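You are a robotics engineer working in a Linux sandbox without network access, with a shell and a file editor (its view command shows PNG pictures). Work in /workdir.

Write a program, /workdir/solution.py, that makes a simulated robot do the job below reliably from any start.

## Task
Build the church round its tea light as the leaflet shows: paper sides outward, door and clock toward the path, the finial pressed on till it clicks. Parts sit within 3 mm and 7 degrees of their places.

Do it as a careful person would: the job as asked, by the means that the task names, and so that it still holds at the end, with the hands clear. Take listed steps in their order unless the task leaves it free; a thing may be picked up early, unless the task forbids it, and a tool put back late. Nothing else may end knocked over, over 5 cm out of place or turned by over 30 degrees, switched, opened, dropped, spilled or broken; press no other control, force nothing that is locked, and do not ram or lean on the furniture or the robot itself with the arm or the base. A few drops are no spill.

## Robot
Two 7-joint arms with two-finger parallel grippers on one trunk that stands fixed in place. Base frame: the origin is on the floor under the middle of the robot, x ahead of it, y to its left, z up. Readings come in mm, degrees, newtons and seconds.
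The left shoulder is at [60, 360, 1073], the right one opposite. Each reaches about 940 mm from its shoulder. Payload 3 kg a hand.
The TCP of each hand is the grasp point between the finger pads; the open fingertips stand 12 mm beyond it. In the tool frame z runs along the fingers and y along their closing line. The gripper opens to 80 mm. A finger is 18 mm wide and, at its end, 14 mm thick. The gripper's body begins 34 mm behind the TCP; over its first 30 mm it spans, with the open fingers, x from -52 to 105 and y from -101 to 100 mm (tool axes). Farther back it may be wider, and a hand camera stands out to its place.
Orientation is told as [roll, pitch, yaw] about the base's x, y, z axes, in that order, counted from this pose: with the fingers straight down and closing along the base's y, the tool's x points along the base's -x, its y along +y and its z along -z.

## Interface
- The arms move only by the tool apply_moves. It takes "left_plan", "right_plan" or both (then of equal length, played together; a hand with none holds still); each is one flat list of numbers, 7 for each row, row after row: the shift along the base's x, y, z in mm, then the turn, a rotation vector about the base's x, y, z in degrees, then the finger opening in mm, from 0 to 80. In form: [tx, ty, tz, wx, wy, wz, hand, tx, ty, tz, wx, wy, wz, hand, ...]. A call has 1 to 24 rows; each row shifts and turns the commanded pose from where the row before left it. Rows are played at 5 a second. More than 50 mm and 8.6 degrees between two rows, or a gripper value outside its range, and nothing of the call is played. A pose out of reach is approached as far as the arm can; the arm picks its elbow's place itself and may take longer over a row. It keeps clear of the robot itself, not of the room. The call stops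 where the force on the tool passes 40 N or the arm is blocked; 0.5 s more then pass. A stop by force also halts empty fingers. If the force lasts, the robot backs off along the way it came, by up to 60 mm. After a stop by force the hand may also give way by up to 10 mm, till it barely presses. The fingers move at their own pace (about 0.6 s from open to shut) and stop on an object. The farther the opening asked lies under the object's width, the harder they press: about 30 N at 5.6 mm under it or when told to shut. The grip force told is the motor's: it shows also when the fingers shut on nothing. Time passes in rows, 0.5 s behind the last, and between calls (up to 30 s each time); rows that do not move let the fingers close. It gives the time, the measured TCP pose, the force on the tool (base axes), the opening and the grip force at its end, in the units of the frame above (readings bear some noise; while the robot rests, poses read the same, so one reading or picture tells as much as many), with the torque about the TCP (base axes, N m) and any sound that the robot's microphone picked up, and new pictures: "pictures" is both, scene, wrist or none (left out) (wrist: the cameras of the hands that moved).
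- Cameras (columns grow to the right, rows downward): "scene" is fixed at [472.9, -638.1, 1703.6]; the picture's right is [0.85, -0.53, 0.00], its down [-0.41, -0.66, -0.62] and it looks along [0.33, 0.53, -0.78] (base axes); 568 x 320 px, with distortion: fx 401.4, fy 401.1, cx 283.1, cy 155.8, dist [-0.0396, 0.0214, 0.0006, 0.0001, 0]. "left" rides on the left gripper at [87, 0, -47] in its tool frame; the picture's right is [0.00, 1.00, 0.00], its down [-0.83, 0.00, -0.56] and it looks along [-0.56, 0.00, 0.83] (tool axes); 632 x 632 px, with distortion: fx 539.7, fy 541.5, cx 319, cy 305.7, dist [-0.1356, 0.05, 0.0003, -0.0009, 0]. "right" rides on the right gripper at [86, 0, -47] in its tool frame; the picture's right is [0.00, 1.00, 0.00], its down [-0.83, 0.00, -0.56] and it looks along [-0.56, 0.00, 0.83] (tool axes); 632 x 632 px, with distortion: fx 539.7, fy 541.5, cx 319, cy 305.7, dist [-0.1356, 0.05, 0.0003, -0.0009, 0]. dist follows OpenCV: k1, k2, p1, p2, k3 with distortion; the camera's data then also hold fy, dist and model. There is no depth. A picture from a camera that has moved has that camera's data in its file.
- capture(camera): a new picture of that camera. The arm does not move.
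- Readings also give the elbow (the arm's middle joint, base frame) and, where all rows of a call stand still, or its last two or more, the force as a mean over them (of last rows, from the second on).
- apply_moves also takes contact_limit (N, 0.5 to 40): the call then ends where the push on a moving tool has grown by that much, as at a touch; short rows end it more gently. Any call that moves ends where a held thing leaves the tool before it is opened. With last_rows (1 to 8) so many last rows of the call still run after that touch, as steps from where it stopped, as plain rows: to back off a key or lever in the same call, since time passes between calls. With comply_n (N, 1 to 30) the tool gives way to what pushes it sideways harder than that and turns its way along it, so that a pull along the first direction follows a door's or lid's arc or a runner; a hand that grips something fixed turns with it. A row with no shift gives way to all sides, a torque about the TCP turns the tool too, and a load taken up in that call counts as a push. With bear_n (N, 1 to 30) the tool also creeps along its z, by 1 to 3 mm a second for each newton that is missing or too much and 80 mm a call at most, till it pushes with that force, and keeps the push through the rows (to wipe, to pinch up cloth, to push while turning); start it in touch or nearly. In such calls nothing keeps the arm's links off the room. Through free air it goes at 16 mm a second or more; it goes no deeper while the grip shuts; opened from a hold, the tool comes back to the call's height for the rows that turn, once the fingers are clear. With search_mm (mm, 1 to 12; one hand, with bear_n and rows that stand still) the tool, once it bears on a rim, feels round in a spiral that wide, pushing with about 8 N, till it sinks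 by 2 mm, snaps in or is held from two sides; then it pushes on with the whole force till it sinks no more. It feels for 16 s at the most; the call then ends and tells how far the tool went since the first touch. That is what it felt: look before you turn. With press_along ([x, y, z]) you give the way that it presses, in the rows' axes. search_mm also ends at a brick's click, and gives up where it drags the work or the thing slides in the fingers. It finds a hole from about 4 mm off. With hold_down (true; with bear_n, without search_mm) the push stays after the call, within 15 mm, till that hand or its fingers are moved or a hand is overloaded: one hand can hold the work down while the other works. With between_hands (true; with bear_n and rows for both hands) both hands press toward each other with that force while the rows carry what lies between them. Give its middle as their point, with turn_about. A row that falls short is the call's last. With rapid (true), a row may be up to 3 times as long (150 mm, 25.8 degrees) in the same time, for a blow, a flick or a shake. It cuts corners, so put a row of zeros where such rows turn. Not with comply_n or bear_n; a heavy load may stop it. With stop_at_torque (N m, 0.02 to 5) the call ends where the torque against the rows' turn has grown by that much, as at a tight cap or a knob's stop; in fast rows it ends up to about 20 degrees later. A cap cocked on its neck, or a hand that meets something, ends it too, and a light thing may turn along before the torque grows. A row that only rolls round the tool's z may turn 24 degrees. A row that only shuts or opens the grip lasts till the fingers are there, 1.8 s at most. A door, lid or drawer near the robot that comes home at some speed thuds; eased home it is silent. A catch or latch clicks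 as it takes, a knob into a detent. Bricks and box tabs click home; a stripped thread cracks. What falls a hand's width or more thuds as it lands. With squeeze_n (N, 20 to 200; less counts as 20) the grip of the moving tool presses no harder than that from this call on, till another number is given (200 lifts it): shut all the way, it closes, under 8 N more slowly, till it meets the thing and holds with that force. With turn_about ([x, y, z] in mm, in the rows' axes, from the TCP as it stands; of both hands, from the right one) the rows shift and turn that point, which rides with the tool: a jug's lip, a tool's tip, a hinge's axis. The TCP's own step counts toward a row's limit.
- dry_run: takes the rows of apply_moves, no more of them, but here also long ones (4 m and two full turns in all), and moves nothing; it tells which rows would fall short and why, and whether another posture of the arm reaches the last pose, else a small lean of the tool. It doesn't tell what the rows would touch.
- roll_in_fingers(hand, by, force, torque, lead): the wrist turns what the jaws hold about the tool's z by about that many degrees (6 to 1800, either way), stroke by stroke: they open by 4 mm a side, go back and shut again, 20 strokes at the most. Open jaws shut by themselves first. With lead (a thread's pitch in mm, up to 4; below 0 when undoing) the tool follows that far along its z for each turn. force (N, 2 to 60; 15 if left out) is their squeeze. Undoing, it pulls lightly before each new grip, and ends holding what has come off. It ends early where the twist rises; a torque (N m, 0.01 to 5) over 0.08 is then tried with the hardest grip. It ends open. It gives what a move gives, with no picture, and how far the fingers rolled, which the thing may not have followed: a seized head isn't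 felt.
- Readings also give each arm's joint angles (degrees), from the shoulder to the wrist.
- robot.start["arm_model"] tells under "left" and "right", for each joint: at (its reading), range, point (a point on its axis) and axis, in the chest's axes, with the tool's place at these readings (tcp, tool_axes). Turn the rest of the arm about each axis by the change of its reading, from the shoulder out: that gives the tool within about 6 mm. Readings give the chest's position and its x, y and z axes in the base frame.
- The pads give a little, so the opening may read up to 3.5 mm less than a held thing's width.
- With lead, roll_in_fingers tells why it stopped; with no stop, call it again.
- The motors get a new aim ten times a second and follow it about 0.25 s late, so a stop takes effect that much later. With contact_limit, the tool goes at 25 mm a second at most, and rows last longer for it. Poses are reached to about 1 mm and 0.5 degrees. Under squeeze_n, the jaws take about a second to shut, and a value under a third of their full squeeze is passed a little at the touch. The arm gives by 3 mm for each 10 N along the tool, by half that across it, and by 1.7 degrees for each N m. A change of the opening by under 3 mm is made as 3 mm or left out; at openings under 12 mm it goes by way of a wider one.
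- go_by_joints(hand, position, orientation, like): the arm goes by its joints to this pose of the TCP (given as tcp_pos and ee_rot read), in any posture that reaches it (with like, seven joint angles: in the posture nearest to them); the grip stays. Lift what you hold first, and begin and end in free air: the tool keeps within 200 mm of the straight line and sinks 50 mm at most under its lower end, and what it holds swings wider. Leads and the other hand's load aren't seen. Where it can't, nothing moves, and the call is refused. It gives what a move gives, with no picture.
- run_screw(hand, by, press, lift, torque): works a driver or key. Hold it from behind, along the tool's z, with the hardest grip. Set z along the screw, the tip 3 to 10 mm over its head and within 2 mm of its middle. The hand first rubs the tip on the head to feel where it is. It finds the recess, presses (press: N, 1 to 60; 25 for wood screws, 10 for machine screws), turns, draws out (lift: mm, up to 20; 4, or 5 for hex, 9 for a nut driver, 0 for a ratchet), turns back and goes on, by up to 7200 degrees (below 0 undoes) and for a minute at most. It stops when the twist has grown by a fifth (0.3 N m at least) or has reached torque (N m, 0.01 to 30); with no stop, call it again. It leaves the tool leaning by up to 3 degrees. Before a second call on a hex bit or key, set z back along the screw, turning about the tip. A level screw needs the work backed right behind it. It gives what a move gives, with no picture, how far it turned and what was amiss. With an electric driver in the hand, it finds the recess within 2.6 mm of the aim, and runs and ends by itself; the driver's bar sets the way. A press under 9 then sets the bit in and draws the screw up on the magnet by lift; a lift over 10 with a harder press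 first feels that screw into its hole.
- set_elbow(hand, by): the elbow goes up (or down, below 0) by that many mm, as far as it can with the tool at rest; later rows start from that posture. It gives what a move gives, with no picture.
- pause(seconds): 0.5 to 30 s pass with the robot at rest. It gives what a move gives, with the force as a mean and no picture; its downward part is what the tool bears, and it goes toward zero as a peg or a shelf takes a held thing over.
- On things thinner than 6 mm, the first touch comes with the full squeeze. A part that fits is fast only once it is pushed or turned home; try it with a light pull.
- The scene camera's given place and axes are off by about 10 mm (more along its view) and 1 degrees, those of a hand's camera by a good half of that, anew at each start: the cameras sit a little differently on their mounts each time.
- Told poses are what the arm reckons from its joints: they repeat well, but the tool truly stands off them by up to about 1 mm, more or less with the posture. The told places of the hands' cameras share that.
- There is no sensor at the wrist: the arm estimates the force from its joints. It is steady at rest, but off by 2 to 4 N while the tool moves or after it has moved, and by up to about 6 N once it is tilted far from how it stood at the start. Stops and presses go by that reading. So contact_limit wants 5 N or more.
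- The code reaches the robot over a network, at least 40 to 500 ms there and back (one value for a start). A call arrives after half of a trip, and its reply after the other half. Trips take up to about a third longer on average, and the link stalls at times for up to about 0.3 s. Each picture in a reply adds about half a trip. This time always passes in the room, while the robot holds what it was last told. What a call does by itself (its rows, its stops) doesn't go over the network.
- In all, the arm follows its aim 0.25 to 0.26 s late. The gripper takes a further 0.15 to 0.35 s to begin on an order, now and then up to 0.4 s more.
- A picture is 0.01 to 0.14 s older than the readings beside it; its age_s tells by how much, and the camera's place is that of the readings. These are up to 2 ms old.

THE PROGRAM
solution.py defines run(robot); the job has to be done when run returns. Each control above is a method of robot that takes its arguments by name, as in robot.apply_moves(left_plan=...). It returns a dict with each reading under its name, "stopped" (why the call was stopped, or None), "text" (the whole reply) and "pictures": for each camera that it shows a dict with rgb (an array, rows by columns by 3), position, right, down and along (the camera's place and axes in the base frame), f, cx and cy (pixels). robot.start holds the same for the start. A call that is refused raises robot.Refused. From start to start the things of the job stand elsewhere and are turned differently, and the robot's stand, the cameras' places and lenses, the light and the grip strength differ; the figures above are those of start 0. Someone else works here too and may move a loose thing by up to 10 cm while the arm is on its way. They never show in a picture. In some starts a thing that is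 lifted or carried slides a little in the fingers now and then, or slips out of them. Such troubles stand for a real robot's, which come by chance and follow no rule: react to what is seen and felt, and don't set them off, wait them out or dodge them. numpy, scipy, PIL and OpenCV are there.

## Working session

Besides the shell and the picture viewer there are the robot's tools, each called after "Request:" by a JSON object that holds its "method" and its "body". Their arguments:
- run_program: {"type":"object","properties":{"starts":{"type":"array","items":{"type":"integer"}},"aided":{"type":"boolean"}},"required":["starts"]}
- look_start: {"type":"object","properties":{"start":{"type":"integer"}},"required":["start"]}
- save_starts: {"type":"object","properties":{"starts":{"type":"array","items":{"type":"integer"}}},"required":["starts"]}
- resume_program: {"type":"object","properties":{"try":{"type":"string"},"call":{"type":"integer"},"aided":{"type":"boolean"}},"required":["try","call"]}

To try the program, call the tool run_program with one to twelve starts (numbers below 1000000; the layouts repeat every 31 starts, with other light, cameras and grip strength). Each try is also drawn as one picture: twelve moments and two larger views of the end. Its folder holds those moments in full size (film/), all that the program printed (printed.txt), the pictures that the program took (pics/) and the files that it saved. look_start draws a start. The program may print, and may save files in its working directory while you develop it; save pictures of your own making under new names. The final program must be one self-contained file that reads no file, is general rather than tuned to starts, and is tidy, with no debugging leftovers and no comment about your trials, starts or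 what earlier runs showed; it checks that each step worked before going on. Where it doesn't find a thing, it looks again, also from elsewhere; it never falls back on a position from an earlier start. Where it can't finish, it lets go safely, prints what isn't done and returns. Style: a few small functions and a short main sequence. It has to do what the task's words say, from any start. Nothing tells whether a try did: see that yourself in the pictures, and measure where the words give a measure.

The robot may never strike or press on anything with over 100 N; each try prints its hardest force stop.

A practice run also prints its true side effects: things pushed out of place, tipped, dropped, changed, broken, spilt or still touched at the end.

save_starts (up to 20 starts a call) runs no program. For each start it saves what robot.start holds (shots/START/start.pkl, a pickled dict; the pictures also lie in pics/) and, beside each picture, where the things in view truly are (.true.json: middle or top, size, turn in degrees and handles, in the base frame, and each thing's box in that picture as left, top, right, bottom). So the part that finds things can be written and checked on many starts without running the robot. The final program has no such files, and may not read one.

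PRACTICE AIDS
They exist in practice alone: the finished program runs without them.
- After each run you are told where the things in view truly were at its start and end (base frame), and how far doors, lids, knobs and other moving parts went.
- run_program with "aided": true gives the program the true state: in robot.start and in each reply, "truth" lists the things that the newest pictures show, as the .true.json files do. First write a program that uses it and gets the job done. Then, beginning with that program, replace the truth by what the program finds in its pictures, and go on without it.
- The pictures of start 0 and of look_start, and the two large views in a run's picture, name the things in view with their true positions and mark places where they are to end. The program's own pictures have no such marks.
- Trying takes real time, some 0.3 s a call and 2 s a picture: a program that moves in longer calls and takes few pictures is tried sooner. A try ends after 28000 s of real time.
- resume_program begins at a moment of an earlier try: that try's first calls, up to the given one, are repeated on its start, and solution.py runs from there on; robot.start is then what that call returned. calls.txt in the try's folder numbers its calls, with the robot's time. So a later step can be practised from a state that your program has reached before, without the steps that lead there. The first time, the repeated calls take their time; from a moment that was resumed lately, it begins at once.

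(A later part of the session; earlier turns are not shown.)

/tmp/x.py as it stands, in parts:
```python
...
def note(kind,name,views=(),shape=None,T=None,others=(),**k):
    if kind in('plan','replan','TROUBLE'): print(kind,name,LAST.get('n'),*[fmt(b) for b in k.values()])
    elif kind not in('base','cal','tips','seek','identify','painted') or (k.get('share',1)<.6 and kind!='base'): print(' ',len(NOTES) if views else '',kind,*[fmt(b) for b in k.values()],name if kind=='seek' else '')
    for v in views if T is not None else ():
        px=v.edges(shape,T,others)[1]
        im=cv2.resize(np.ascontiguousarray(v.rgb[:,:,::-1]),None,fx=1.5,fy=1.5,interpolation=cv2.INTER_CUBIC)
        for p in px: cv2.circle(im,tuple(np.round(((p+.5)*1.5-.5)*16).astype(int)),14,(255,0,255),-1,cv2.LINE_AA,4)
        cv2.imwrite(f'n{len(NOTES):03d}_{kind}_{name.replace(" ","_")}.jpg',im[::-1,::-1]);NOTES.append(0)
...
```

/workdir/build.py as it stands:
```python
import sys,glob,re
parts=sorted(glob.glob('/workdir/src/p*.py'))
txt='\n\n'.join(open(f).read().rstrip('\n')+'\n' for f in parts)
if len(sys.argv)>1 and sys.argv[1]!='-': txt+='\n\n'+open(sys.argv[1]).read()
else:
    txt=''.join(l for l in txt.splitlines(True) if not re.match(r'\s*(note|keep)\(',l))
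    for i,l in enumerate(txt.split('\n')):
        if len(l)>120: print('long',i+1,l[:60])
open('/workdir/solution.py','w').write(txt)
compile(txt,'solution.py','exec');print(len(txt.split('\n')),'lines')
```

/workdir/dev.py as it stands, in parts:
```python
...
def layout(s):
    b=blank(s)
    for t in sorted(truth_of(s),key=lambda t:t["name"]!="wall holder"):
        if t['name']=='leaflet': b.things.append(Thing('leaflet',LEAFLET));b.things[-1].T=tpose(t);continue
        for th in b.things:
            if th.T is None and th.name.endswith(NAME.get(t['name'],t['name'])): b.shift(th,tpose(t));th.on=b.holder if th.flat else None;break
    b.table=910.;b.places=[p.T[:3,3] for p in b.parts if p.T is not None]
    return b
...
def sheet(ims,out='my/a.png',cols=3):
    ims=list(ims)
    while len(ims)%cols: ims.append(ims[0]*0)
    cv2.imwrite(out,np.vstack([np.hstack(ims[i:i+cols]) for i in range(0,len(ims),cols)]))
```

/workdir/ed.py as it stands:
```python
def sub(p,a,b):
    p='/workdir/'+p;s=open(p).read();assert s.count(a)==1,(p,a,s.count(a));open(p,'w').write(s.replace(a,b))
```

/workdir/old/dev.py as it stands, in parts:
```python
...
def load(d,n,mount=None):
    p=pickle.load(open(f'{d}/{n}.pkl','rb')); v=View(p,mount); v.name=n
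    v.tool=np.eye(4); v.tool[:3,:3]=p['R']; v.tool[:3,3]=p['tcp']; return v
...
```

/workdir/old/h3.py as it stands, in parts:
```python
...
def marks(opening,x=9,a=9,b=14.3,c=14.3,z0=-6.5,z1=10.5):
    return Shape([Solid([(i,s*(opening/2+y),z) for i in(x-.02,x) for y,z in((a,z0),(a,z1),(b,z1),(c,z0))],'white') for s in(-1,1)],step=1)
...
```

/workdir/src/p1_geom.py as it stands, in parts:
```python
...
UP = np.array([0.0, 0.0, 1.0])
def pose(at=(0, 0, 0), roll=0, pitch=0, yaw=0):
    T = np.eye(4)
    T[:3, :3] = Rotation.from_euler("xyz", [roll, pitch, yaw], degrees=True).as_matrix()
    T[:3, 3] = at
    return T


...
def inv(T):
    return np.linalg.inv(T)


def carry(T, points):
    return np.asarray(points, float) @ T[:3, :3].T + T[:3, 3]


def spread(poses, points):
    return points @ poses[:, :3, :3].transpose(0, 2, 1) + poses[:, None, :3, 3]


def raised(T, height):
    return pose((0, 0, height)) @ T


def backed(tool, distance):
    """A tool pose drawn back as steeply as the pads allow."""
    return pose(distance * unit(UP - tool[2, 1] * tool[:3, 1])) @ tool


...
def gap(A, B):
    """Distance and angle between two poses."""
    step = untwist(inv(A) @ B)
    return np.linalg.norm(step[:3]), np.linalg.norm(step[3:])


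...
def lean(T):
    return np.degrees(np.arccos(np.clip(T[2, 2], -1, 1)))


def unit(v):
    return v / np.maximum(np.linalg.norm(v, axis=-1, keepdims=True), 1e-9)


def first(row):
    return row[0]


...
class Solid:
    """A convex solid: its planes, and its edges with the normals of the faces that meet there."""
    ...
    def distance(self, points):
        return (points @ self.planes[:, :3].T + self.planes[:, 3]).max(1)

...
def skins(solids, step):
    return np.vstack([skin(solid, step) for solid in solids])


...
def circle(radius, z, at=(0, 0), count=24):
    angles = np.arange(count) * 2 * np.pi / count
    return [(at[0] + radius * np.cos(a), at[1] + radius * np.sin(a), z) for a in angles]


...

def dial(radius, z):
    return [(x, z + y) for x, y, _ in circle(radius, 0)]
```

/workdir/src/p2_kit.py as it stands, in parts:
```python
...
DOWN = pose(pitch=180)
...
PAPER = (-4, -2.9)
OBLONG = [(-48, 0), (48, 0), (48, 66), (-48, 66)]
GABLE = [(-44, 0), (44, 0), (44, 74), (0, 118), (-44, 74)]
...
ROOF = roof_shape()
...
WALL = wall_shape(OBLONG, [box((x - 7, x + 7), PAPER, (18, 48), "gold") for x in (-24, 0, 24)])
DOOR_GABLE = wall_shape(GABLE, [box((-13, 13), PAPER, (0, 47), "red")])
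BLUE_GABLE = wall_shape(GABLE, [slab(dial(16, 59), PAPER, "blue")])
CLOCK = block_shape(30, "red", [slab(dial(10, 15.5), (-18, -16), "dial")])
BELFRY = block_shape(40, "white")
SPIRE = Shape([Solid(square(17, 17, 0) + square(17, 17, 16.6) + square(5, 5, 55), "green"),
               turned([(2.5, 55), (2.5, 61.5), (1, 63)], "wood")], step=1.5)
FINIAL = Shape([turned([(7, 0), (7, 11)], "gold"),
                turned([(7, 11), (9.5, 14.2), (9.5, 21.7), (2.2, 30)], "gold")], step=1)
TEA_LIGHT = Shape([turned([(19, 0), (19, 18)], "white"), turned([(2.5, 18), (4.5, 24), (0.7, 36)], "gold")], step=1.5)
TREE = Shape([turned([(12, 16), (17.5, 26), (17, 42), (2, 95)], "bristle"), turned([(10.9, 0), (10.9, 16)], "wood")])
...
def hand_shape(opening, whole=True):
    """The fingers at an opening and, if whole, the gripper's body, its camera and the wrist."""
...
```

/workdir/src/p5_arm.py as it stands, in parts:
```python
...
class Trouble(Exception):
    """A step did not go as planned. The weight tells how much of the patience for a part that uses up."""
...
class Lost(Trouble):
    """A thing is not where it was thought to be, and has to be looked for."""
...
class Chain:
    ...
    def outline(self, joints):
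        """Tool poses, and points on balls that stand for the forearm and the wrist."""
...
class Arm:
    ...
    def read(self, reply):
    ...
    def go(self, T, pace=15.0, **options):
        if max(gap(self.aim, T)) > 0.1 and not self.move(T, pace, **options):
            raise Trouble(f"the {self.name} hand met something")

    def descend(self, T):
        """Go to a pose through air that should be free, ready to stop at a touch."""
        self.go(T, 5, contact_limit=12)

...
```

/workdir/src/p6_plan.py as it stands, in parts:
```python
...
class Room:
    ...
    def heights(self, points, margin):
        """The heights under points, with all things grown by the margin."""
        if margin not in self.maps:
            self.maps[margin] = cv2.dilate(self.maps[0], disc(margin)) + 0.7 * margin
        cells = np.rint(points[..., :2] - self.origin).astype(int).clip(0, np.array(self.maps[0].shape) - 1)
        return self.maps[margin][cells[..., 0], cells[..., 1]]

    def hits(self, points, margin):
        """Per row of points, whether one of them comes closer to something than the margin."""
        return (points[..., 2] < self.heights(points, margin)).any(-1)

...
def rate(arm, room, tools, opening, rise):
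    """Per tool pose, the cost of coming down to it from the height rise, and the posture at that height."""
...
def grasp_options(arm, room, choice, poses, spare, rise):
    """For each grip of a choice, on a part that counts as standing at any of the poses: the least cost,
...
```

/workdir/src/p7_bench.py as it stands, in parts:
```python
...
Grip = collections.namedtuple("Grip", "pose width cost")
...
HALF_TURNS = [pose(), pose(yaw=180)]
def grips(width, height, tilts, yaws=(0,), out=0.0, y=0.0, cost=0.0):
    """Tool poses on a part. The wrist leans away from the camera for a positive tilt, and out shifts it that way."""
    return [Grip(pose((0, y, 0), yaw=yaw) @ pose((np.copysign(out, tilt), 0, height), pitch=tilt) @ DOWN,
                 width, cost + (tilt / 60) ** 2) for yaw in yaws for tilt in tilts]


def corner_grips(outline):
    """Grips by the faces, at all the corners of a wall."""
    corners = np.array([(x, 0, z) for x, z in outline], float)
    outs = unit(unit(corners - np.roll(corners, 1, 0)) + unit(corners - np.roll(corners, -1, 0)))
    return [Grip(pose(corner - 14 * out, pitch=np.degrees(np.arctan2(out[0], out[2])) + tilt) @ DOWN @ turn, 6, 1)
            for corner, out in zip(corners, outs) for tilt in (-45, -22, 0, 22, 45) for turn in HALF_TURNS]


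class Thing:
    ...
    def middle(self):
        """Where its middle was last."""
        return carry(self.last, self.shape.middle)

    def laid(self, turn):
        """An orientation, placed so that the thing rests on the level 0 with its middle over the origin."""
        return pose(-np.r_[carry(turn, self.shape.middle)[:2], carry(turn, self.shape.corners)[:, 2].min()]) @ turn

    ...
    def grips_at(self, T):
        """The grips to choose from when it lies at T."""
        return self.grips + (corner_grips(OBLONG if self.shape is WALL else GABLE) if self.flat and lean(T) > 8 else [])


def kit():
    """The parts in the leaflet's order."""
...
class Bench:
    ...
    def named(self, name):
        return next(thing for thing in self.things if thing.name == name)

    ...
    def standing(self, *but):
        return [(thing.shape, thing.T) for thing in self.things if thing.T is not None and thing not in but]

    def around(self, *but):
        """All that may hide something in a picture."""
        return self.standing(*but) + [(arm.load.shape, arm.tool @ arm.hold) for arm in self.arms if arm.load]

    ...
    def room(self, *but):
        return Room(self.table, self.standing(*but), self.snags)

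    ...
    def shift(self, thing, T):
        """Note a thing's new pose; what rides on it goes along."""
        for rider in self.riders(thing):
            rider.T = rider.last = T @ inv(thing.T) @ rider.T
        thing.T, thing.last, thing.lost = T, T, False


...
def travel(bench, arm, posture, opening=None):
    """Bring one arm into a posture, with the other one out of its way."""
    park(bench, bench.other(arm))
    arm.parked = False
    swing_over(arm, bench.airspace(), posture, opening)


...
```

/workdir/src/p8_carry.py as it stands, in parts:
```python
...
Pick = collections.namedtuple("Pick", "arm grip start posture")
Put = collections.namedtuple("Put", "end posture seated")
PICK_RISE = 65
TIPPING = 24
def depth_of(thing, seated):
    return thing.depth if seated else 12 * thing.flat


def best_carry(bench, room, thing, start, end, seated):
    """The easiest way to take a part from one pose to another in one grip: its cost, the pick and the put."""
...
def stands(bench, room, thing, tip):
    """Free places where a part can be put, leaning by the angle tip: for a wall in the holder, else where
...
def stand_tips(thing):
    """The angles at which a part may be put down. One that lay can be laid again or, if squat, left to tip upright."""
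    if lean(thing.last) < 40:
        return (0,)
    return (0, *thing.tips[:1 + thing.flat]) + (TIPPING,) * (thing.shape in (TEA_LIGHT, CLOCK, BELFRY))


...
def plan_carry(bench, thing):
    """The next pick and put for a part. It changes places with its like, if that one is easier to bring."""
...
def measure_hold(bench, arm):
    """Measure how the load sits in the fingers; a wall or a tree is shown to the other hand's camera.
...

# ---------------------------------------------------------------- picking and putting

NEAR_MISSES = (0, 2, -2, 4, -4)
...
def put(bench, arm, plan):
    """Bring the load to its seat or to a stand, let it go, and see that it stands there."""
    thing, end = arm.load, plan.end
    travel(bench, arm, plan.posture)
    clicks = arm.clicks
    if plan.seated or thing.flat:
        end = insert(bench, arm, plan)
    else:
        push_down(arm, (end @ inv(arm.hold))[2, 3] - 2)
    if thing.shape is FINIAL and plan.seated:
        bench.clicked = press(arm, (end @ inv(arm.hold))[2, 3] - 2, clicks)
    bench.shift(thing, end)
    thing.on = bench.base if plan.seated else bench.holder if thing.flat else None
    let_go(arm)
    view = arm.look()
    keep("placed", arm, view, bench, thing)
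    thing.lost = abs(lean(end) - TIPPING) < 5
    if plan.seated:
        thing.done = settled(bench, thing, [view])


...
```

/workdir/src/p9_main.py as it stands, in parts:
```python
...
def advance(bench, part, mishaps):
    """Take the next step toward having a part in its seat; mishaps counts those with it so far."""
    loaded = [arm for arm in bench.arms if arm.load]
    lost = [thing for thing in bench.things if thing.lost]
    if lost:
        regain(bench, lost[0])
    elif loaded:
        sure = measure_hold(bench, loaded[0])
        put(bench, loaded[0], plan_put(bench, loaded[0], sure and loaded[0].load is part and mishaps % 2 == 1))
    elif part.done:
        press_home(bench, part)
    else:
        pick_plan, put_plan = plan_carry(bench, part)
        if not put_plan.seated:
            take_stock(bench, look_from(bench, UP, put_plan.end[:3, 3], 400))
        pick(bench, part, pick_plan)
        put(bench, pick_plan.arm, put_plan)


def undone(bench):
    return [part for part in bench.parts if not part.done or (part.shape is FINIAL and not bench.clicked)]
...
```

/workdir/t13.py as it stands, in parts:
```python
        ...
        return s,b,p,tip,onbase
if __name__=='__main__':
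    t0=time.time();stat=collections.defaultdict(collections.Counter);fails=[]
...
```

```bash
cd /workdir && cat > t14.py <<'E'
from dev import *
def rebuild(s,name,T):
    b=layout(s);p=b.named(name)
    for q in b.parts[:b.parts.index(p)]: b.shift(q,b.base.T@q.seat);q.on=b.base;q.done=True
    b.shift(p,T);p.on=None;return b,p
def plot(b,p,size=300):
    r=b.room();c=p.middle;x,y=np.meshgrid(np.linspace(130,-130,size),np.linspace(130,-130,size),indexing='ij')
    pts=np.stack([x+c[0],y+c[1],x*0],-1);h=r.heights(pts,0)-910;own=r.heights(pts,0)>b.room(p).heights(pts,0)
    im=cv2.applyColorMap(np.clip(h*2,0,255).astype(np.uint8),cv2.COLORMAP_VIRIDIS);im[own]=(0,0,255);return im
if __name__=='__main__':
  ims=[]
  for s,name,T,tip,res in sum((pickle.load(open(f'my/fails{i}.pkl','rb')) for i in(1,2)),[]):
    b,p=rebuild(s,name,T);room=b.room(p)
    tools=((p.T@p.turns)@np.array([g.pose for g in p.grips_at(p.T)])[:,None]).reshape(-1,4,4)
    ok=abs(tools[:,2,1])<.75;solids=hand_shape(round(p.grips[0].width+8)).solids
    f=room.hits(spread(tools,skins(solids[:4],3)),1);bd=room.hits(spread(tools,skins(solids[4:],7)),4)
    print(len(ims),s,name,tip,'tools',ok.sum(),'fingers ok',(ok&~f).sum(),'body ok',(ok&~bd).sum(),'both',(ok&~f&~bd).sum())
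    im=plot(b,p,200);cv2.putText(im,f'{len(ims)} {name} {tip}',(3,14),0,.45,(255,255,255));ims.append(im)
  sheet(ims,cols=6)
E
python3 t14.py
```

```text
0 0 tea light 136 tools 360 fingers ok 0 body ok 0 both 0
1 9 belfry 90 tools 26 fingers ok 14 body ok 4 both 4
2 29 tea light 136 tools 360 fingers ok 0 body ok 0 both 0
3 30 tea light 90 tools 210 fingers ok 16 body ok 1 both 0
4 11 tea light 90 tools 210 fingers ok 0 body ok 8 both 0
5 9 finial 94 tools 98 fingers ok 3 body ok 3 both 0
6 9 spire 107 tools 24 fingers ok 12 body ok 0 both 0
7 21 spire 107 tools 24 fingers ok 12 body ok 1 both 1
8 25 finial 0 tools 168 fingers ok 21 body ok 0 both 0
9 9 belfry 90 tools 26 fingers ok 0 body ok 0 both 0
10 11 clock block 90 tools 26 fingers ok 14 body ok 0 both 0
11 21 tea light 90 tools 210 fingers ok 16 body ok 0 both 0
12 16 tea light 136 tools 360 fingers ok 4 body ok 0 both 0
13 28 first tree 71 tools 182 fingers ok 4 body ok 4 both 0
14 0 tea light 90 tools 210 fingers ok 0 body ok 3 both 0
15 16 tea light 136 tools 360 fingers ok 11 body ok 1 both 0
16 21 tea light 136 tools 360 fingers ok 13 body ok 6 both 1
17 8 tea light 136 tools 360 fingers ok 2 body ok 0 both 0
18 30 tea light 136 tools 360 fingers ok 12 body ok 5 both 2
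19 29 tea light 136 tools 360 fingers ok 13 body ok 0 both 0
20 12 tea light 90 tools 210 fingers ok 9 body ok 3 both 0
```

View /workdir/my/a.png

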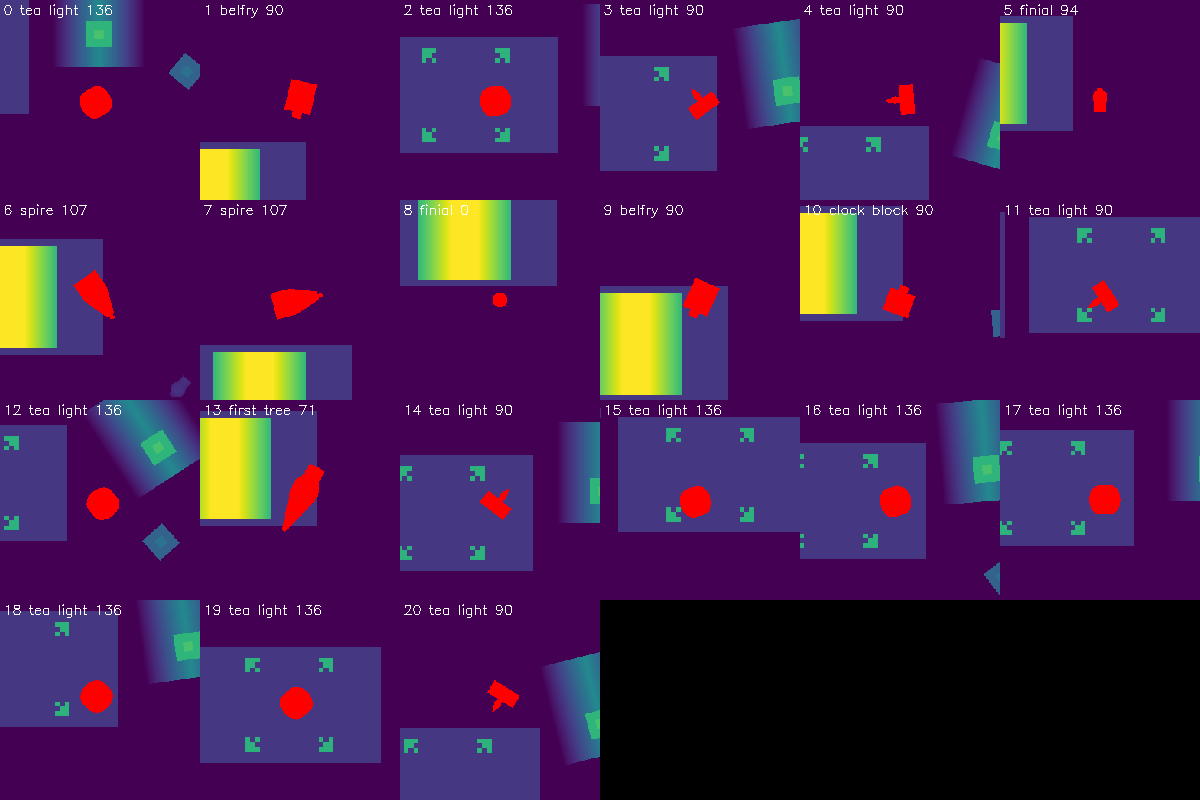

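```bash
cd /workdir && cat mk.sh; echo ---; cat x_rec.py; echo ---; cat x_wd.py; echo ---; grep -n "def identify" -A 16 src/p7_bench.py; grep -n "def retrieve" -A 22 src/p7_bench.py; sed -n 1,100p src/p8_carry.py
```

```text
cd /workdir; cat x_log.py x_inj.py $1 > /tmp/x.py && python3 build.py /tmp/x.py
---
NAMES={'tea light':.3,'roof':.4,'clock block':.5,'belfry':.5,'spire':.6,'finial':.6,'first tree':.6,'second tree':.6}
def run(robot):
    rng=np.random.default_rng(seed_of(robot));t0=time.process_time();LIMIT[0]=t0+800;bench=Bench(Dropper(robot))
    for name,p in NAMES.items():
        if rng.random()<p: DROPS[name]=[rng.uniform(60,310)]
    try:
        survey(bench)
        while undone(bench):
            try: build(bench)
            except Trouble as e:
                print('Not done',e);i=bench.parts.index(undone(bench)[0]);bench.robot_fail=1
                for a in bench.arms:
                    a.robot.left=None
                    if a.load: set_down(bench,a)
                for p in bench.parts[i:10 if 4<i<10 else i+1]: p.done=True;p.lost=False;bench.clicked|=p.shape is FINIAL
                for p in bench.things: p.lost=False
        clear_hands(bench)
    except Exception: print('CRASH',traceback.format_exc()[-500:])
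    print('cpu',round(time.process_time()-t0))
    pickle.dump(KEPT,open('kept.pkl','wb'))
---
def run(robot):
    rng=np.random.default_rng(seed_of(robot));t0=time.process_time();LIMIT[0]=t0+600;bench=Bench(Dropper(robot))
    try:
        survey(bench);parts=bench.parts
        for k in rng.choice(4,2,replace=False): DROPS[parts[1+k].name]=[rng.uniform(50,400)]
        for p in parts[5:]: p.done=True
        bench.clicked=True
        plain=globals()['rummage'];count=[0]
        def limited(*a):
            count[0]+=1
            if count[0]>7: count[0]=0;raise Trouble('harness gives up',weight=10)
            return plain(*a)
        globals()['rummage']=limited
        while undone(bench) and any(DROPS.values()):
            part=undone(bench)[0];later=[p for p in parts[:5] if not p.done and p is not part];count[0]=0
            for p in later: p.done=True
            try: build(bench)
            except Trouble as e:
                print('Not done',e);part.done=True
                if any(a.load for a in bench.arms): break
                for p in bench.things: p.lost=False
            DROPS.pop(part.name,0)
            for p in later: p.done=False
    except Exception: print('CRASH',traceback.format_exc()[-500:])
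    print('cpu',round(time.process_time()-t0))
    pickle.dump(KEPT,open('kept.pkl','wb'))
---
297:def identify(bench, thing, poses, views):
298-    """Among poses of a painted part, the one at which its painting shows, or the only one not ruled out."""
299-    others, mark = bench.around(thing), thing.shape.marks[-1]
300-    for attempt in range(6):
301-        scores = [painted(views, thing.shape, T, others) for T in poses]
302-        left = [T for T, score in zip(poses, scores) if not 0 <= score < 0.15]
303-        note("identify", thing.name, scores=scores)
304-        if max(scores) > 0.38 or len(left) < 2:
305-            return left[0] if len(left) == 1 else poses[np.argmax(scores)]
306-        T = sorted(left, key=lambda T: -T[:2, 1] @ T[:2, 3])[attempt % len(left)]
307-        views = views + look_at(bench, carry(T, mark.middle), 240 + 25 * attempt, lambda eye: unhidden(
308-            eye, facing(eye, thing.shape, T), others).sum() / len(thing.shape.dots[mark.paint]))
309-    raise Trouble(f"the front of the {thing.name} is not to be seen")
310-
311-
312-def empty_slots(bench, thing):
313-    taken = [carry(inv(bench.holder.T) @ T, shape.middle) for shape, T in bench.standing(thing, bench.holder)]
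379:def retrieve(bench, part):
380-    """Look for a part that may have fallen and lie anyhow: where it was last, round there, then all round the base."""
381-    last, turns = np.r_[part.middle[:2], bench.table], part.falls(heading(bench.holder.T))
382-    room, others = bench.room(part), bench.around(part)
383-    ring = sorted(np.array(circle(200, 0, count=6)) + last, key=lambda point: -point[0])
384-    for point in [last] + ring + round_base(bench):
385-        views = look_round(bench, point + 15 * UP, 350, (-80, 0, 80))
386-        take_stock(bench, views)
387-        merit, T = rummage(views, part.shape, turns, point, 140, room, others) if views else (0, None)
388-        note("rummage", part.name, views[:1], part.shape, T, others, share=merit)
389-        if merit > (0.42 if part.shape is TREE else 0.55):
390-            point = carry(T, part.shape.middle)
391-            views = best_views(views, point, others, 2) + look_round(bench, point, 260, (-45, 130))
392-            merit, T = rummage(views, part.shape, turns, point, 22, room, others)
393-            note("closer", part.name, views[-1:], part.shape, T, others, share=merit, lean=lean(T), at=T[:3, 3])
394-            if merit > (0.55 if part.shape is TREE else 0.8 if part.flat else 0.7):
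395-                fronts = [T @ pose(yaw=yaw) for yaw in range(0, 360, 180 if part.flat else 90)]
396-                bench.shift(part, identify(bench, part, fronts, views) if part.shape.marks else T)
397-                part.on = None
398-                return
399-    raise Trouble(f"the {part.name} is nowhere to be seen", weight=5)
400-
401-
# ---------------------------------------------------------------- planning a carry

Pick = collections.namedtuple("Pick", "arm grip start posture")
Put = collections.namedtuple("Put", "end posture seated")
PICK_RISE = 65
TIPPING = 24


def depth_of(thing, seated):
    return thing.depth if seated else 12 * thing.flat


def best_carry(bench, room, thing, start, end, seated):
    """The easiest way to take a part from one pose to another in one grip: its cost, the pick and the put."""
    best, choice, rise = (np.inf, None, None), thing.grips_at(start), depth_of(thing, seated) + 15
    for arm in (arm for arm in bench.arms if arm.calibrated):
        picks, pick_tools, pick_postures = grasp_options(arm, room, choice, start @ thing.turns, thing.spare, PICK_RISE)
        if picks.min() < best[0]:
            puts, put_tools, put_postures = grasp_options(arm, room, choice, end @ thing.turns, 3.5, rise)
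            cost = picks + puts + [grip.cost for grip in choice]
            i = cost.argmin()
            hold = inv(choice[i].pose)
            best = min(best, (cost[i], Pick(arm, choice[i], pick_tools[i] @ hold, pick_postures[i]),
                              Put(put_tools[i] @ hold, put_postures[i], seated)), key=first)
    return best


def stands(bench, room, thing, tip):
    """Free places where a part can be put, leaning by the angle tip: for a wall in the holder, else where
    the kit lay or on the base."""
    if thing.flat:
        rest = thing.laid(pose(pitch=tip)) @ pose((0, 0, 16 * (tip != 0 and thing.shape is not WALL)))
        return [slot @ rest for slot in empty_slots(bench, thing)]
    places = [(a + b) / 2 for a in bench.places for b in bench.places if np.linalg.norm(a - b) < 200]
    places = list({tuple(np.rint(place[:2] / 35)): np.r_[place[:2], bench.table] for place in places}.values())
    places += [carry(bench.base.T, (x, y, 20)) for x in (-98, 98) for y in (20, 50) if tip == 0]
    back = unit(np.cross(thing.last[:3, 2], UP)) * (lean(thing.last) - tip)
    rest = thing.laid(twist(np.r_[0, 0, 0, back]) @ thing.last)
    yaws = range(0, 360 if tip else 360 // len(thing.turns), 45)
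    poses = np.array([pose(place, yaw=yaw) @ rest for place in places for yaw in yaws])
    return list(poses[~room.hits(spread(raised(poses, 11), skins(thing.shape.solids, 8)), 14)])


def stand_tips(thing):
    """The angles at which a part may be put down. One that lay can be laid again or, if squat, left to tip upright."""
    if lean(thing.last) < 40:
        return (0,)
    return (0, *thing.tips[:1 + thing.flat]) + (TIPPING,) * (thing.shape in (TEA_LIGHT, CLOCK, BELFRY))


def direct_carry(bench, thing, seat):
    """The carry straight to a part's seat."""
    return best_carry(bench, bench.room(thing), thing, thing.T, seat, True)


def staged_carry(bench, thing, seat):
    """The carry to a stand from which another grip can take the part on to its seat."""
    room, best = bench.room(thing), (np.inf, None, None)
    options = [stand for tip in stand_tips(thing) for stand in stands(bench, room, thing, tip)]
    for tried, stand in enumerate(sorted(options, key=lambda T: gap(T, thing.T)[0] + gap(T, seat)[0])):
        onward = best_carry(bench, room, thing, stand, seat, True)[0]
        if onward < best[0]:
            cost, pick_plan, put_plan = best_carry(bench, room, thing, thing.T, stand, False)
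            best = min(best, (cost + onward, pick_plan, put_plan), key=first)
        if best[0] < 2 + tried / 2:
            break
    return best


def plan_carry(bench, thing):
    """The next pick and put for a part. It changes places with its like, if that one is easier to bring."""
    twins = [part for part in bench.parts if part.shape is thing.shape and not part.done]
    for planner in (direct_carry, staged_carry):
        cost, pick_plan, put_plan, twin = min(
            ((*planner(bench, twin, bench.base.T @ thing.seat), twin) for twin in twins), key=first)
        if cost < np.inf:
            note("plan", thing.name, arm=pick_plan.arm.name[0], cost=cost, tilt=round(180 - lean(pick_plan.grip.pose)), via=not put_plan.seated)
            thing.T, twin.T, thing.on, twin.on = twin.T, thing.T, twin.on, thing.on
            thing.last, twin.last = twin.last, thing.last
            return pick_plan, put_plan
    thing.spare = 4
    raise Lost("it is out of reach", thing, weight=3)


def plan_put(bench, arm, seated):
    """A put for the load as it is held now: into its seat, if that is asked for and in reach, else on a stand."""
    thing, room = arm.load, bench.room()
    for tip in ([None] if seated else []) + list(stand_tips(thing)):
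        ends = [bench.base.T @ thing.seat] if tip is None else stands(bench, room, thing, tip)
        ends = (np.reshape(ends, (-1, 1, 4, 4)) @ thing.turns).reshape(-1, 4, 4)
        ends = ends[abs((ends @ inv(arm.hold))[:, 2, 1]) < 0.45]
        cost, postures = rate(arm, room, ends @ inv(arm.hold), arm.opening + 7, depth_of(thing, tip is None) + 15)
        cost += np.linalg.norm(ends[:, :3, 3] - thing.middle, axis=1) / 100
        note("replan", thing.name, cost=cost.min(initial=np.inf), tip=str(tip))
        if cost.min(initial=np.inf) < np.inf:
            return Put(ends[cost.argmin()], postures[cost.argmin()], tip is None)
    raise Trouble("there is no place to put it")


# ---------------------------------------------------------------- holding
```

```bash
cd /workdir && cat x_inj.py; sed -n 1,100p src/p7_bench.py | grep -n "" | sed -n 1,12p; grep -n "spare" src/*.py
```

```text
# drop injector: lets go of the load after a given path length
class Dropper(Logged):
    def __init__(s,r):
        super().__init__(r);s.left=None;s.pos={h:np.array(r.start[h+'_tcp_pos']) for h in('left','right')};s.rot={h:r.start[h+'_ee_rot'] for h in s.pos};s.hand=None;s.gripv=0
    def got(s,r):
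        for h in s.pos: s.pos[h]=np.array(r[h+'_tcp_pos']);s.rot[h]=r[h+'_ee_rot']
        s.last=r
        if 'left the tool' in str(r['stopped']): s.left=None
        return r
    def drop(s,h,rows):
        rows=np.array(rows,float).reshape(-1,7);cum=np.cumsum(np.linalg.norm(rows[:,:3],axis=1));i=int(np.searchsorted(cum,s.left))
        i0=max(0,i-1);rows=rows[:i+2];rows[i0:,6]=min(80,s.last[h+'_opening']+7);s.left=None
        for k in range(0,len(rows),24): r=Logged.__getattr__(s,'apply_moves')(**{h+'_plan':rows[k:k+24].ravel().tolist()})
        r=dict(r);r['stopped']='the held thing left the tool';print('  INJECT at',r[h+'_tcp_pos']);return s.got(r)
    def apply_moves(s,**a):
        h='left' if 'left_plan' in a else 'right'
        if s.left is not None and h==s.hand:
            d=np.linalg.norm(np.reshape(a[h+'_plan'],(-1,7))[:,:3],axis=1).sum()
            if d>=s.left: return s.drop(h,a[h+'_plan'])
            s.left-=d
        return s.got(Logged.__getattr__(s,'apply_moves')(**a))
    def go_by_joints(s,**a):
        h=a['hand']
        if s.left is not None and h==s.hand:
            A=pose(s.pos[h],*s.rot[h]);B=pose(a['position'],*a['orientation']);d=gap(A,B)[0]
            if d>=s.left:
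                w=untwist(B@inv(A))[3:];n=int(max(d/22,np.linalg.norm(w)/7))+1
                return s.drop(h,[[*(B-A)[:3,3]/n,*w/n,0]]*n)
            s.left-=d
        return s.got(Logged.__getattr__(s,'go_by_joints')(**a))
DROPS={}
plain_go=Arm.go
def armed_go(arm,T,pace=15.0,**o):
    if arm.load and pace==10 and DROPS.get(arm.load.name) and arm.robot.left is None:
        arm.robot.left,arm.robot.hand=DROPS[arm.load.name].pop(0),arm.name;print('  WILL DROP',arm.load.name,round(arm.robot.left))
    return plain_go(arm,T,pace,**o)
Arm.go=armed_go
plain_let_go=let_go
def let_go(arm):
    arm.robot.left=None;plain_let_go(arm)
def seed_of(robot): return int(abs(np.asarray(robot.start['pictures']['scene']['rgb'],float).sum()))%100000
1:# ---------------------------------------------------------------- the things on the table
2:
3:Grip = collections.namedtuple("Grip", "pose width cost")
4:UPRIGHT = [np.eye(4)]
5:HALF_TURNS = [pose(), pose(yaw=180)]
6:
7:
8:def grips(width, height, tilts, yaws=(0,), out=0.0, y=0.0, cost=0.0):
9:    """Tool poses on a part. The wrist leans away from the camera for a positive tilt, and out shifts it that way."""
10:    return [Grip(pose((0, y, 0), yaw=yaw) @ pose((np.copysign(out, tilt), 0, height), pitch=tilt) @ DOWN,
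11:                 width, cost + (tilt / 60) ** 2) for yaw in yaws for tilt in tilts]
12:
src/p6_plan.py:35:        """How tight the hand stands at each tool pose: 0 with room to spare, infinite where it would touch."""
src/p6_plan.py:71:def grasp_options(arm, room, choice, poses, spare, rise):
src/p6_plan.py:75:    cost, postures = rate(arm, room, tools.reshape(-1, 4, 4), min(80, choice[0].width + 2 * spare), rise)
src/p7_bench.py:25:    Tips are the angles by which it leans once it has fallen over. Each open finger keeps a spare room from it."""
src/p7_bench.py:33:        self.spare = 5 if self.flat else 8
src/p8_carry.py:17:        picks, pick_tools, pick_postures = grasp_options(arm, room, choice, start @ thing.turns, thing.spare, PICK_RISE)
src/p8_carry.py:81:    thing.spare = 4
src/p8_carry.py:167:    travel(bench, arm, plan.posture, plan.grip.width + 2 * thing.spare)
```

```bash
cd /workdir && python3 - <<'E'
from ed import sub
sub('src/p7_bench.py','''def corner_grips(outline):
    """Grips by the faces, at all the corners of a wall."""
    corners = np.array([(x, 0, z) for x, z in outline], float)
    outs = unit(unit(corners - np.roll(corners, 1, 0)) + unit(corners - np.roll(corners, -1, 0)))
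    return [Grip(pose(corner - 14 * out, pitch=np.degrees(np.arctan2(out[0], out[2])) + tilt) @ DOWN @ turn, 6, 1)
            for corner, out in zip(corners, outs) for tilt in (-45, -22, 0, 22, 45) for turn in HALF_TURNS]
''','''def corner_grips(width, outline, inset, yaws=(0,)):
    """Grips from all sides on two like faces, with the TCP inset from the corners of their outline."""
    corners = np.array([(x, 0, z) for x, z in outline], float)
    outs = unit(unit(corners - np.roll(corners, 1, 0)) + unit(corners - np.roll(corners, -1, 0)))
    tools = [pose(corner - inset * out, pitch=np.degrees(np.arctan2(out[0], out[2])) + tilt) @ DOWN
             for corner, out in zip(corners, outs) for tilt in (-45, -22, 0, 22, 45)]
    return [Grip(pose(yaw=yaw) @ tool @ turn, width, 1) for yaw in yaws for tool in tools for turn in HALF_TURNS]


RESCUE_GRIPS = {WALL: corner_grips(6, OBLONG, 14), BLUE_GABLE: corner_grips(6, GABLE, 14),
                DOOR_GABLE: corner_grips(6, GABLE, 14), ROOF: [], TEA_LIGHT: corner_grips(38, oblong(9, 0, 18), 2),
                CLOCK: corner_grips(34, oblong(17, 0, 30), 6, (0, 90)), BELFRY: corner_grips(34, oblong(17, 0, 40), 6),
                SPIRE: corner_grips(34, oblong(17, 0, 16.6), 7), FINIAL: corner_grips(19, oblong(7, 12, 24), 0),
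                TREE: corner_grips(36, oblong(6, 24, 46), 0)}
''')
sub('src/p2_kit.py','OBLONG = [(-48, 0), (48, 0), (48, 66), (-48, 66)]','OBLONG = oblong(48, 0, 66)')
sub('src/p1_geom.py','''def dial(radius, z):''','''def oblong(half, low, high):
    return [(-half, low), (half, low), (half, high), (-half, high)]


def dial(radius, z):''')
sub('src/p7_bench.py','''        return self.grips + (corner_grips(OBLONG if self.shape is WALL else GABLE) if self.flat and lean(T) > 8 else [])
''','''        return self.grips + (RESCUE_GRIPS[self.shape] if self.cramped or (self.flat and lean(T) > 8) else [])

    @property
    def spare(self):
        """The room that each open finger keeps from it."""
        return 4 if self.cramped else 5 if self.flat else 8
''')
sub('src/p7_bench.py','''        self.spare = 5 if self.flat else 8
''','''        self.cramped, self.unsure = False, False
''')
sub('src/p7_bench.py','''    Tips are the angles by which it leans once it has fallen over. Each open finger keeps a spare room from it."""''',
'''    Tips are the angles by which it leans once it has fallen over. It is cramped where no usual grip will do,
    and unsure while it is not known which of its sides is the front."""''')
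sub('src/p7_bench.py','''    """Among poses of a painted part, the one at which its painting shows, or the only one not ruled out."""
    others, mark = bench.around(thing), thing.shape.marks[-1]
''','''    """Among poses of a painted part, the one at which its painting shows, else one that is not ruled out."""
    others, mark, thing.unsure = bench.around(thing), thing.shape.marks[-1], False
''')
sub('src/p7_bench.py','''    raise Trouble(f"the front of the {thing.name} is not to be seen")
''','''    if thing.flat:
        raise Trouble(f"the front of the {thing.name} is not to be seen")
    thing.unsure = True
    return left[0]
''')
sub('src/p8_carry.py','''    """The next pick and put for a part. It changes places with its like, if that one is easier to bring."""
    twins = [part for part in bench.parts if part.shape is thing.shape and not part.done]
    for planner in (direct_carry, staged_carry):
        cost, pick_plan, put_plan, twin = min(
            ((*planner(bench, twin, bench.base.T @ thing.seat), twin) for twin in twins), key=first)
        if cost < np.inf:
            note("plan", thing.name, arm=pick_plan.arm.name[0], cost=cost, tilt=round(180 - lean(pick_plan.grip.pose)), via=not put_plan.seated)
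            thing.T, twin.T, thing.on, twin.on = twin.T, thing.T, twin.on, thing.on
            thing.last, twin.last = twin.last, thing.last
            return pick_plan, put_plan
    thing.spare = 4
    raise Lost("it is out of reach", thing, weight=3)
''','''    """The next pick and put for a part, if there is one. It changes places with its like, if that is easier to bring."""
    twins = [part for part in bench.parts if part.shape is thing.shape and not part.done]
    for thing.cramped in (False, True):
        for planner in (staged_carry,) if thing.unsure else (direct_carry, staged_carry):
            cost, pick_plan, put_plan, twin = min(
                ((*planner(bench, twin, bench.base.T @ thing.seat), twin) for twin in twins), key=first)
            if cost < np.inf:
                note("plan", thing.name, arm=pick_plan.arm.name[0].upper() if thing.cramped else pick_plan.arm.name[0], cost=cost, tilt=round(180 - lean(pick_plan.grip.pose)), via=not put_plan.seated)
                thing.T, twin.T, thing.on, twin.on = twin.T, thing.T, twin.on, thing.on
                thing.last, twin.last = twin.last, thing.last
                return pick_plan, put_plan
    return None
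''')
sub('src/p8_carry.py','''    room, best = bench.room(thing), (np.inf, None, None)
    options = [stand''','''    room, best = bench.room(thing), (np.inf, None, None)
    if best_carry(bench, room, thing, thing.T, thing.T, False)[0] == np.inf:
        return best
    options = [stand''')
sub('src/p8_carry.py','thing.lost = abs(lean(end) - TIPPING) < 5','thing.lost = thing.unsure or abs(lean(end) - TIPPING) < 5')
sub('src/p8_carry.py','''# ---------------------------------------------------------------- picking and putting
''','''# ---------------------------------------------------------------- pushing a part that no grip can reach

PUSHERS = np.array([pose(pitch=tilt, yaw=yaw) @ DOWN for tilt in (0, -22, 22, -45, 45) for yaw in range(0, 360, 20)])


def awkwardness(bench, thing, point):
    """How hard it is to grip at a point: for the things that tower near it, and for being far from the arms."""
    tops = np.vstack([carry(T, skins(shape.solids, 8)) for shape, T in bench.standing(thing)])
    steep = (tops[:, 2] - bench.table) / (np.linalg.norm((tops - point)[:, :2], axis=1) + 20)
    far = min(np.linalg.norm(point - arm.chain.points[0]) for arm in bench.arms if arm.calibrated)
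    return steep.max() + max(0, far - 740) / 60


def free_slides(bench, thing, points):
    """The shifts by which a part's points can slide without nearing the table's edge, the most helpful first."""
    known = np.vstack([carry(T, shape.corners) for shape, T in bench.standing()] + bench.places)
    table, room = Solid([(x, y, z) for x, y, _ in known for z in (0, 2000)]), bench.room(thing)
    shifts = [shift for length in (35, 70, 105) for shift in np.array(circle(length, 0))
              if table.distance(thing.middle[None] + shift)[0] < 0
              and room.heights(points + np.linspace(0.3, 1, 12)[:, None, None] * shift, 0).max() < points[:, 2].min() + 4]
    return sorted(shifts, key=lambda shift: awkwardness(bench, thing, thing.middle + shift) + np.linalg.norm(shift) / 300)


def plan_push(bench, thing):
    """The arm, its posture above the start, the tool's start and the shift of the most helpful push."""
    points, room, clear = carry(thing.T, skins(thing.shape.solids, 4)), bench.room(), bench.room(thing)
    fingers = spread(PUSHERS, skins(hand_shape(0, False).solids, 3))
    rise = points[:, 2].min() + 3 - fingers[..., 2].min(1)
    low = fingers[..., 2] + rise[:, None] < points[:, 2].max() + 2
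    for shift in free_slides(bench, thing, points):
        way, tools = unit(shift), PUSHERS.copy()
        back = np.where(low, fingers @ way, -99).max(1) - ((points - thing.middle) @ way).min() + 3
        tips = thing.middle * [1, 1, 0] - np.outer(back, way) + np.outer(rise, UP)
        tools[:, :3, 3] = tips - np.outer(8 * PUSHERS[:, :3, 2] @ np.cross(UP, way), np.cross(UP, way))
        for arm in sorted((arm for arm in bench.arms if arm.calibrated), key=lambda arm: arm.parked):
            cost, postures = rate(arm, room, tools, 0, PICK_RISE)
            for share in (0.33, 0.67, 1):
                cost[cost < np.inf] += rate(arm, clear, pose(share * shift) @ tools[cost < np.inf], 0, 0)[0]
            if cost.min() < np.inf:
                return arm, postures[cost.argmin()], tools[cost.argmin()], shift
    raise Lost("it is out of reach", thing, weight=4)


def push_aside(bench, thing):
    """Slide a part to a freer place with the shut fingers. It then has to be looked for."""
    arm, posture, tool, shift = plan_push(bench, thing)
    note("push", thing.name, arm=arm.name, shift=shift, tilt=180 - lean(tool))
    travel(bench, arm, posture, 0)
    thing.lost = True
    arm.descend(tool)
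    thing.last = pose(shift) @ thing.T
    arm.go(pose(shift) @ tool, 4, contact_limit=8)
    arm.go(pose(-4 * unit(shift)) @ arm.aim)
    arm.go(backed(arm.aim, PICK_RISE))
    raise Lost("it is out of reach", thing, weight=2)


# ---------------------------------------------------------------- picking and putting
''')
sub('src/p9_main.py','''    else:
        pick_plan, put_plan = plan_carry(bench, part)
        if not''','''    elif plans := plan_carry(bench, part):
        pick_plan, put_plan = plans
        if not''')
sub('src/p9_main.py','''        put(bench, pick_plan.arm, put_plan)
''','''        put(bench, pick_plan.arm, put_plan)
    else:
        push_aside(bench, part)
''')
sub('src/p9_main.py','''        sure = measure_hold(bench, loaded[0])
''','''        sure = measure_hold(bench, loaded[0]) and not part.unsure
''')
E
python3 build.py
cat > t15.py <<'E'
from t14 import *
F=sum((pickle.load(open(f'my/fails{i}.pkl','rb')) for i in(1,2)),[])+[(222,'spire',pose((893,-343,910),yaw=49)@kit()[8].laid(pose(pitch=107)),107,'')]
for i,(s,name,T,tip,res) in list(enumerate(F))[int(sys.argv[1])::2]:
    b,p=rebuild(s,name,T);out='';t=time.time()
    if p.shape is TREE: b.parts[-1].done=True
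    for k in range(4):
        r=plan_carry(b,p)
        if r: out+=f' {"direct" if r[1].seated else "via"}{"*"*p.cramped}';break
        try: arm,q,tool,shift=plan_push(b,p)
        except Lost: out+=' FAIL';break
        out+=f' push{shift[:2].round()}';T=pose(shift)@p.T;pts=carry(T,skins(p.shape.solids,4));b.shift(p,raised(T,b.room(p).heights(pts,0).max()-pts[:,2].min()))
    print(i,s,name,tip,out,round(time.time()-t),flush=True)
E
(OMP_NUM_THREADS=1 timeout 560 python3 t15.py 0 > my/f1.txt 2>&1 &) ; OMP_NUM_THREADS=1 timeout 560 python3 t15.py 1 > my/f2.txt 2>&1; sleep 10; cat my/f1.txt my/f2.txt | sort -n | cut -c1-130
```

```text
long 1549     """The next pick and put for a part, if there is one. It
long 1651               and room.heights(points + np.linspace(0.3, 1, 
long 1652     return sorted(shifts, key=lambda shift: awkwardness(benc
1922 lines
0 0 tea light 136  push[-17.  30.] push[-17.  30.] push[ -0. -35.] push[-17.  30.] 452
1 9 belfry 90  push[-30.  17.] push[ 0. 35.] push[ 0. 35.] FAIL 5
3 30 tea light 90  via* 25
5 9 finial 94  push[  27. -101.] direct 1
7 21 spire 107  FAIL 1
9 9 belfry 90  push[-34.  -9.] push[34. -9.] direct* 3
11 21 tea light 90  FAIL 3
13 28 first tree 71  direct* 2
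15 16 tea light 136  FAIL 96
17 8 tea light 136  push[ -0. -35.] push[-25. -25.] push[35.  0.] FAIL 265
19 29 tea light 136  FAIL 111
21 222 spire 107  via* 2
```

```bash
cd /workdir && python3 - <<'E'
from ed import sub
import re
s=open('src/p8_carry.py').read()
a=s.index('def best_carry');b=s.index('def stands')
s=s[:a]+'''def picks(bench, room, thing, start):
    """All ways to take a part that stands at a pose, by arm: their costs and the picks."""
    choice, found = thing.grips_at(start), {}
    for arm in (arm for arm in bench.arms if arm.calibrated):
        options = zip(choice, *grasp_options(arm, room, choice, start @ thing.turns, thing.spare, PICK_RISE))
        found[arm] = [(cost + grip.cost, Pick(arm, grip, tool @ inv(grip.pose), posture))
                      for grip, cost, tool, posture in options if cost < np.inf]
    return {arm: options for arm, options in found.items() if options}


def best_carry(room, thing, ways, end, seated):
    """The easiest of the ways to take a part that also brings it to a pose: its cost, the pick and the put."""
    best = NO_CARRY
    for arm, options in ways.items():
        costs, plans = zip(*options)
        choice, rise = [plan.grip for plan in plans], depth_of(thing, seated) + 15
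        puts, tools, postures = grasp_options(arm, room, choice, end @ thing.turns, 3.5, rise)
        i = (puts + costs).argmin()
        best = min(best, (puts[i] + costs[i], plans[i], Put(tools[i] @ inv(choice[i].pose), postures[i], seated)),
                   key=first)
    return best


'''+s[b:]
s=s.replace('PICK_RISE = 65\n','NO_CARRY = (np.inf, None, None)\nPICK_RISE = 65\n')
a=s.index('def direct_carry');b=s.index('def plan_carry')
s=s[:a]+'''def awkwardness(bench, thing, points):
    """How hard it is to grip at points: for the things that tower near them, and for being far from the arms."""
    tops = np.vstack([carry(T, skins(shape.solids, 8)) for shape, T in bench.standing(thing)])
    steep = [((tops[:, 2] - bench.table) / (np.linalg.norm((tops - point)[:, :2], axis=1) + 20)).max() for point in points]
    far = np.min([np.linalg.norm(points - arm.chain.points[0], axis=1) for arm in bench.arms if arm.calibrated], 0)
    return steep + (far - 740).clip(0) / 60


def direct_carry(bench, thing, seat):
    """The carry straight to a part's seat."""
    room = bench.room(thing)
    return best_carry(room, thing, picks(bench, room, thing, thing.T), seat, True)


def staged_carry(bench, thing, seat):
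    """The carry to a stand from which another grip can take the part on to its seat."""
    room, best, tried = bench.room(thing), NO_CARRY, 0
    ways = picks(bench, room, thing, thing.T)
    options = [stand for tip in stand_tips(thing) for stand in stands(bench, room, thing, tip)]
    for stand in sorted(options, key=lambda T: gap(T, thing.T)[0] + gap(T, seat)[0]):
        cost, pick_plan, put_plan = best_carry(room, thing, ways, stand, False)
        if cost < best[0]:
            cost += best_carry(room, thing, picks(bench, room, thing, stand), seat, True)[0]
            best = min(best, (cost, pick_plan, put_plan), key=first)
        tried += 1
        if best[0] < 2 + tried / 2:
            break
    return best


def easing_carry(bench, thing, _):
    """The carry to a stand where a part leans less or has more room, though the way on is not yet known."""
    room = bench.room(thing)
    ways = picks(bench, room, thing, thing.T)
    options = [thing.T] + [stand for tip in stand_tips(thing) for stand in stands(bench, room, thing, tip)]
    middles = np.array([carry(T, thing.shape.middle) for T in options])
    badness = awkwardness(bench, thing, middles) + np.array([lean(T) for T in options]) / 20
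    carries = (best_carry(room, thing, ways, options[i], False) for i in badness.argsort() if badness[i] < badness[0] - 0.4)
    return next((plan for plan in carries if plan[0] < np.inf), NO_CARRY)


'''+s[b:]
a=s.index('def awkwardness(bench, thing, point):');b=s.index('def free_slides')
s=s[:a]+s[b:]
a=s.index('def free_slides');b=s.index('def plan_push')
s=s[:a]+'''def free_slides(bench, thing, points):
    """The shifts by which a part's points can slide without nearing the table's edge, the most helpful first."""
    known = np.vstack([carry(T, shape.corners) for shape, T in bench.standing()] + bench.places)
    shifts = np.vstack([circle(length, 0) for length in (35, 70, 105)])
    swept = points + np.linspace(0.3, 1, 12)[:, None, None, None] * shifts[:, None]
    free = bench.room(thing).heights(swept, 0).max((0, 2)) < points[:, 2].min() + 4
    free &= Solid([(x, y, z) for x, y, _ in known for z in (0, 2000)]).distance(thing.middle + shifts) < 0
    badness = awkwardness(bench, thing, thing.middle + shifts) + np.linalg.norm(shifts, axis=1) / 300
    return shifts[free][badness[free].argsort()]


'''+s[b:]
s=s.replace('''    """The next pick and put for a part, if there is one. It changes places with its like, if that is easier to bring."""''','''    """The next pick and put for a part, if any. It changes places with its like, if that one is easier to bring."""''')
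s=s.replace('''    for thing.cramped in (False, True):
        for planner in (staged_carry,) if thing.unsure else (direct_carry, staged_carry):
''','''    for thing.cramped, planners in ((False, [direct_carry, staged_carry]), (True, [direct_carry, staged_carry, easing_carry])):
        for planner in planners[thing.unsure:]:
''')
open('src/p8_carry.py','w').write(s)
E
python3 build.py
(OMP_NUM_THREADS=1 timeout 400 python3 t15.py 0 > my/f1.txt 2>&1 &) ; OMP_NUM_THREADS=1 timeout 400 python3 t15.py 1 > my/f2.txt 2>&1; sleep 10; cat my/f1.txt my/f2.txt | sort -n | cut -c1-130
```

```text
long 1539     steep = [((tops[:, 2] - bench.table) / (np.linalg.norm((
long 1573     carries = (best_carry(room, thing, ways, options[i], Fal
long 1580     for thing.cramped, planners in ((False, [direct_carry, s
1944 lines
0 0 tea light 136  via* 15
1 9 belfry 90  push[-30.  17.] push[ 0. 35.] push[ 0. 35.] FAIL 7
2 29 tea light 136  push[  9. -34.] via* 28
3 30 tea light 90  via* 5
4 11 tea light 90  via* 10
5 9 finial 94  push[  27. -101.] direct 2
6 9 spire 107  push[ 74. -74.] direct 1
7 21 spire 107  FAIL 2
8 25 finial 0  direct* 1
9 9 belfry 90  push[-34.  -9.] push[34. -9.] direct* 4
10 11 clock block 90  push[ 53. -91.] direct 1
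11 21 tea light 90  FAIL 4
12 16 tea light 136  via* 9
13 28 first tree 71  direct* 1
15 16 tea light 136  via* 12
17 8 tea light 136  via* 9
19 29 tea light 136  via* 13
21 222 spire 107  via* 1
```

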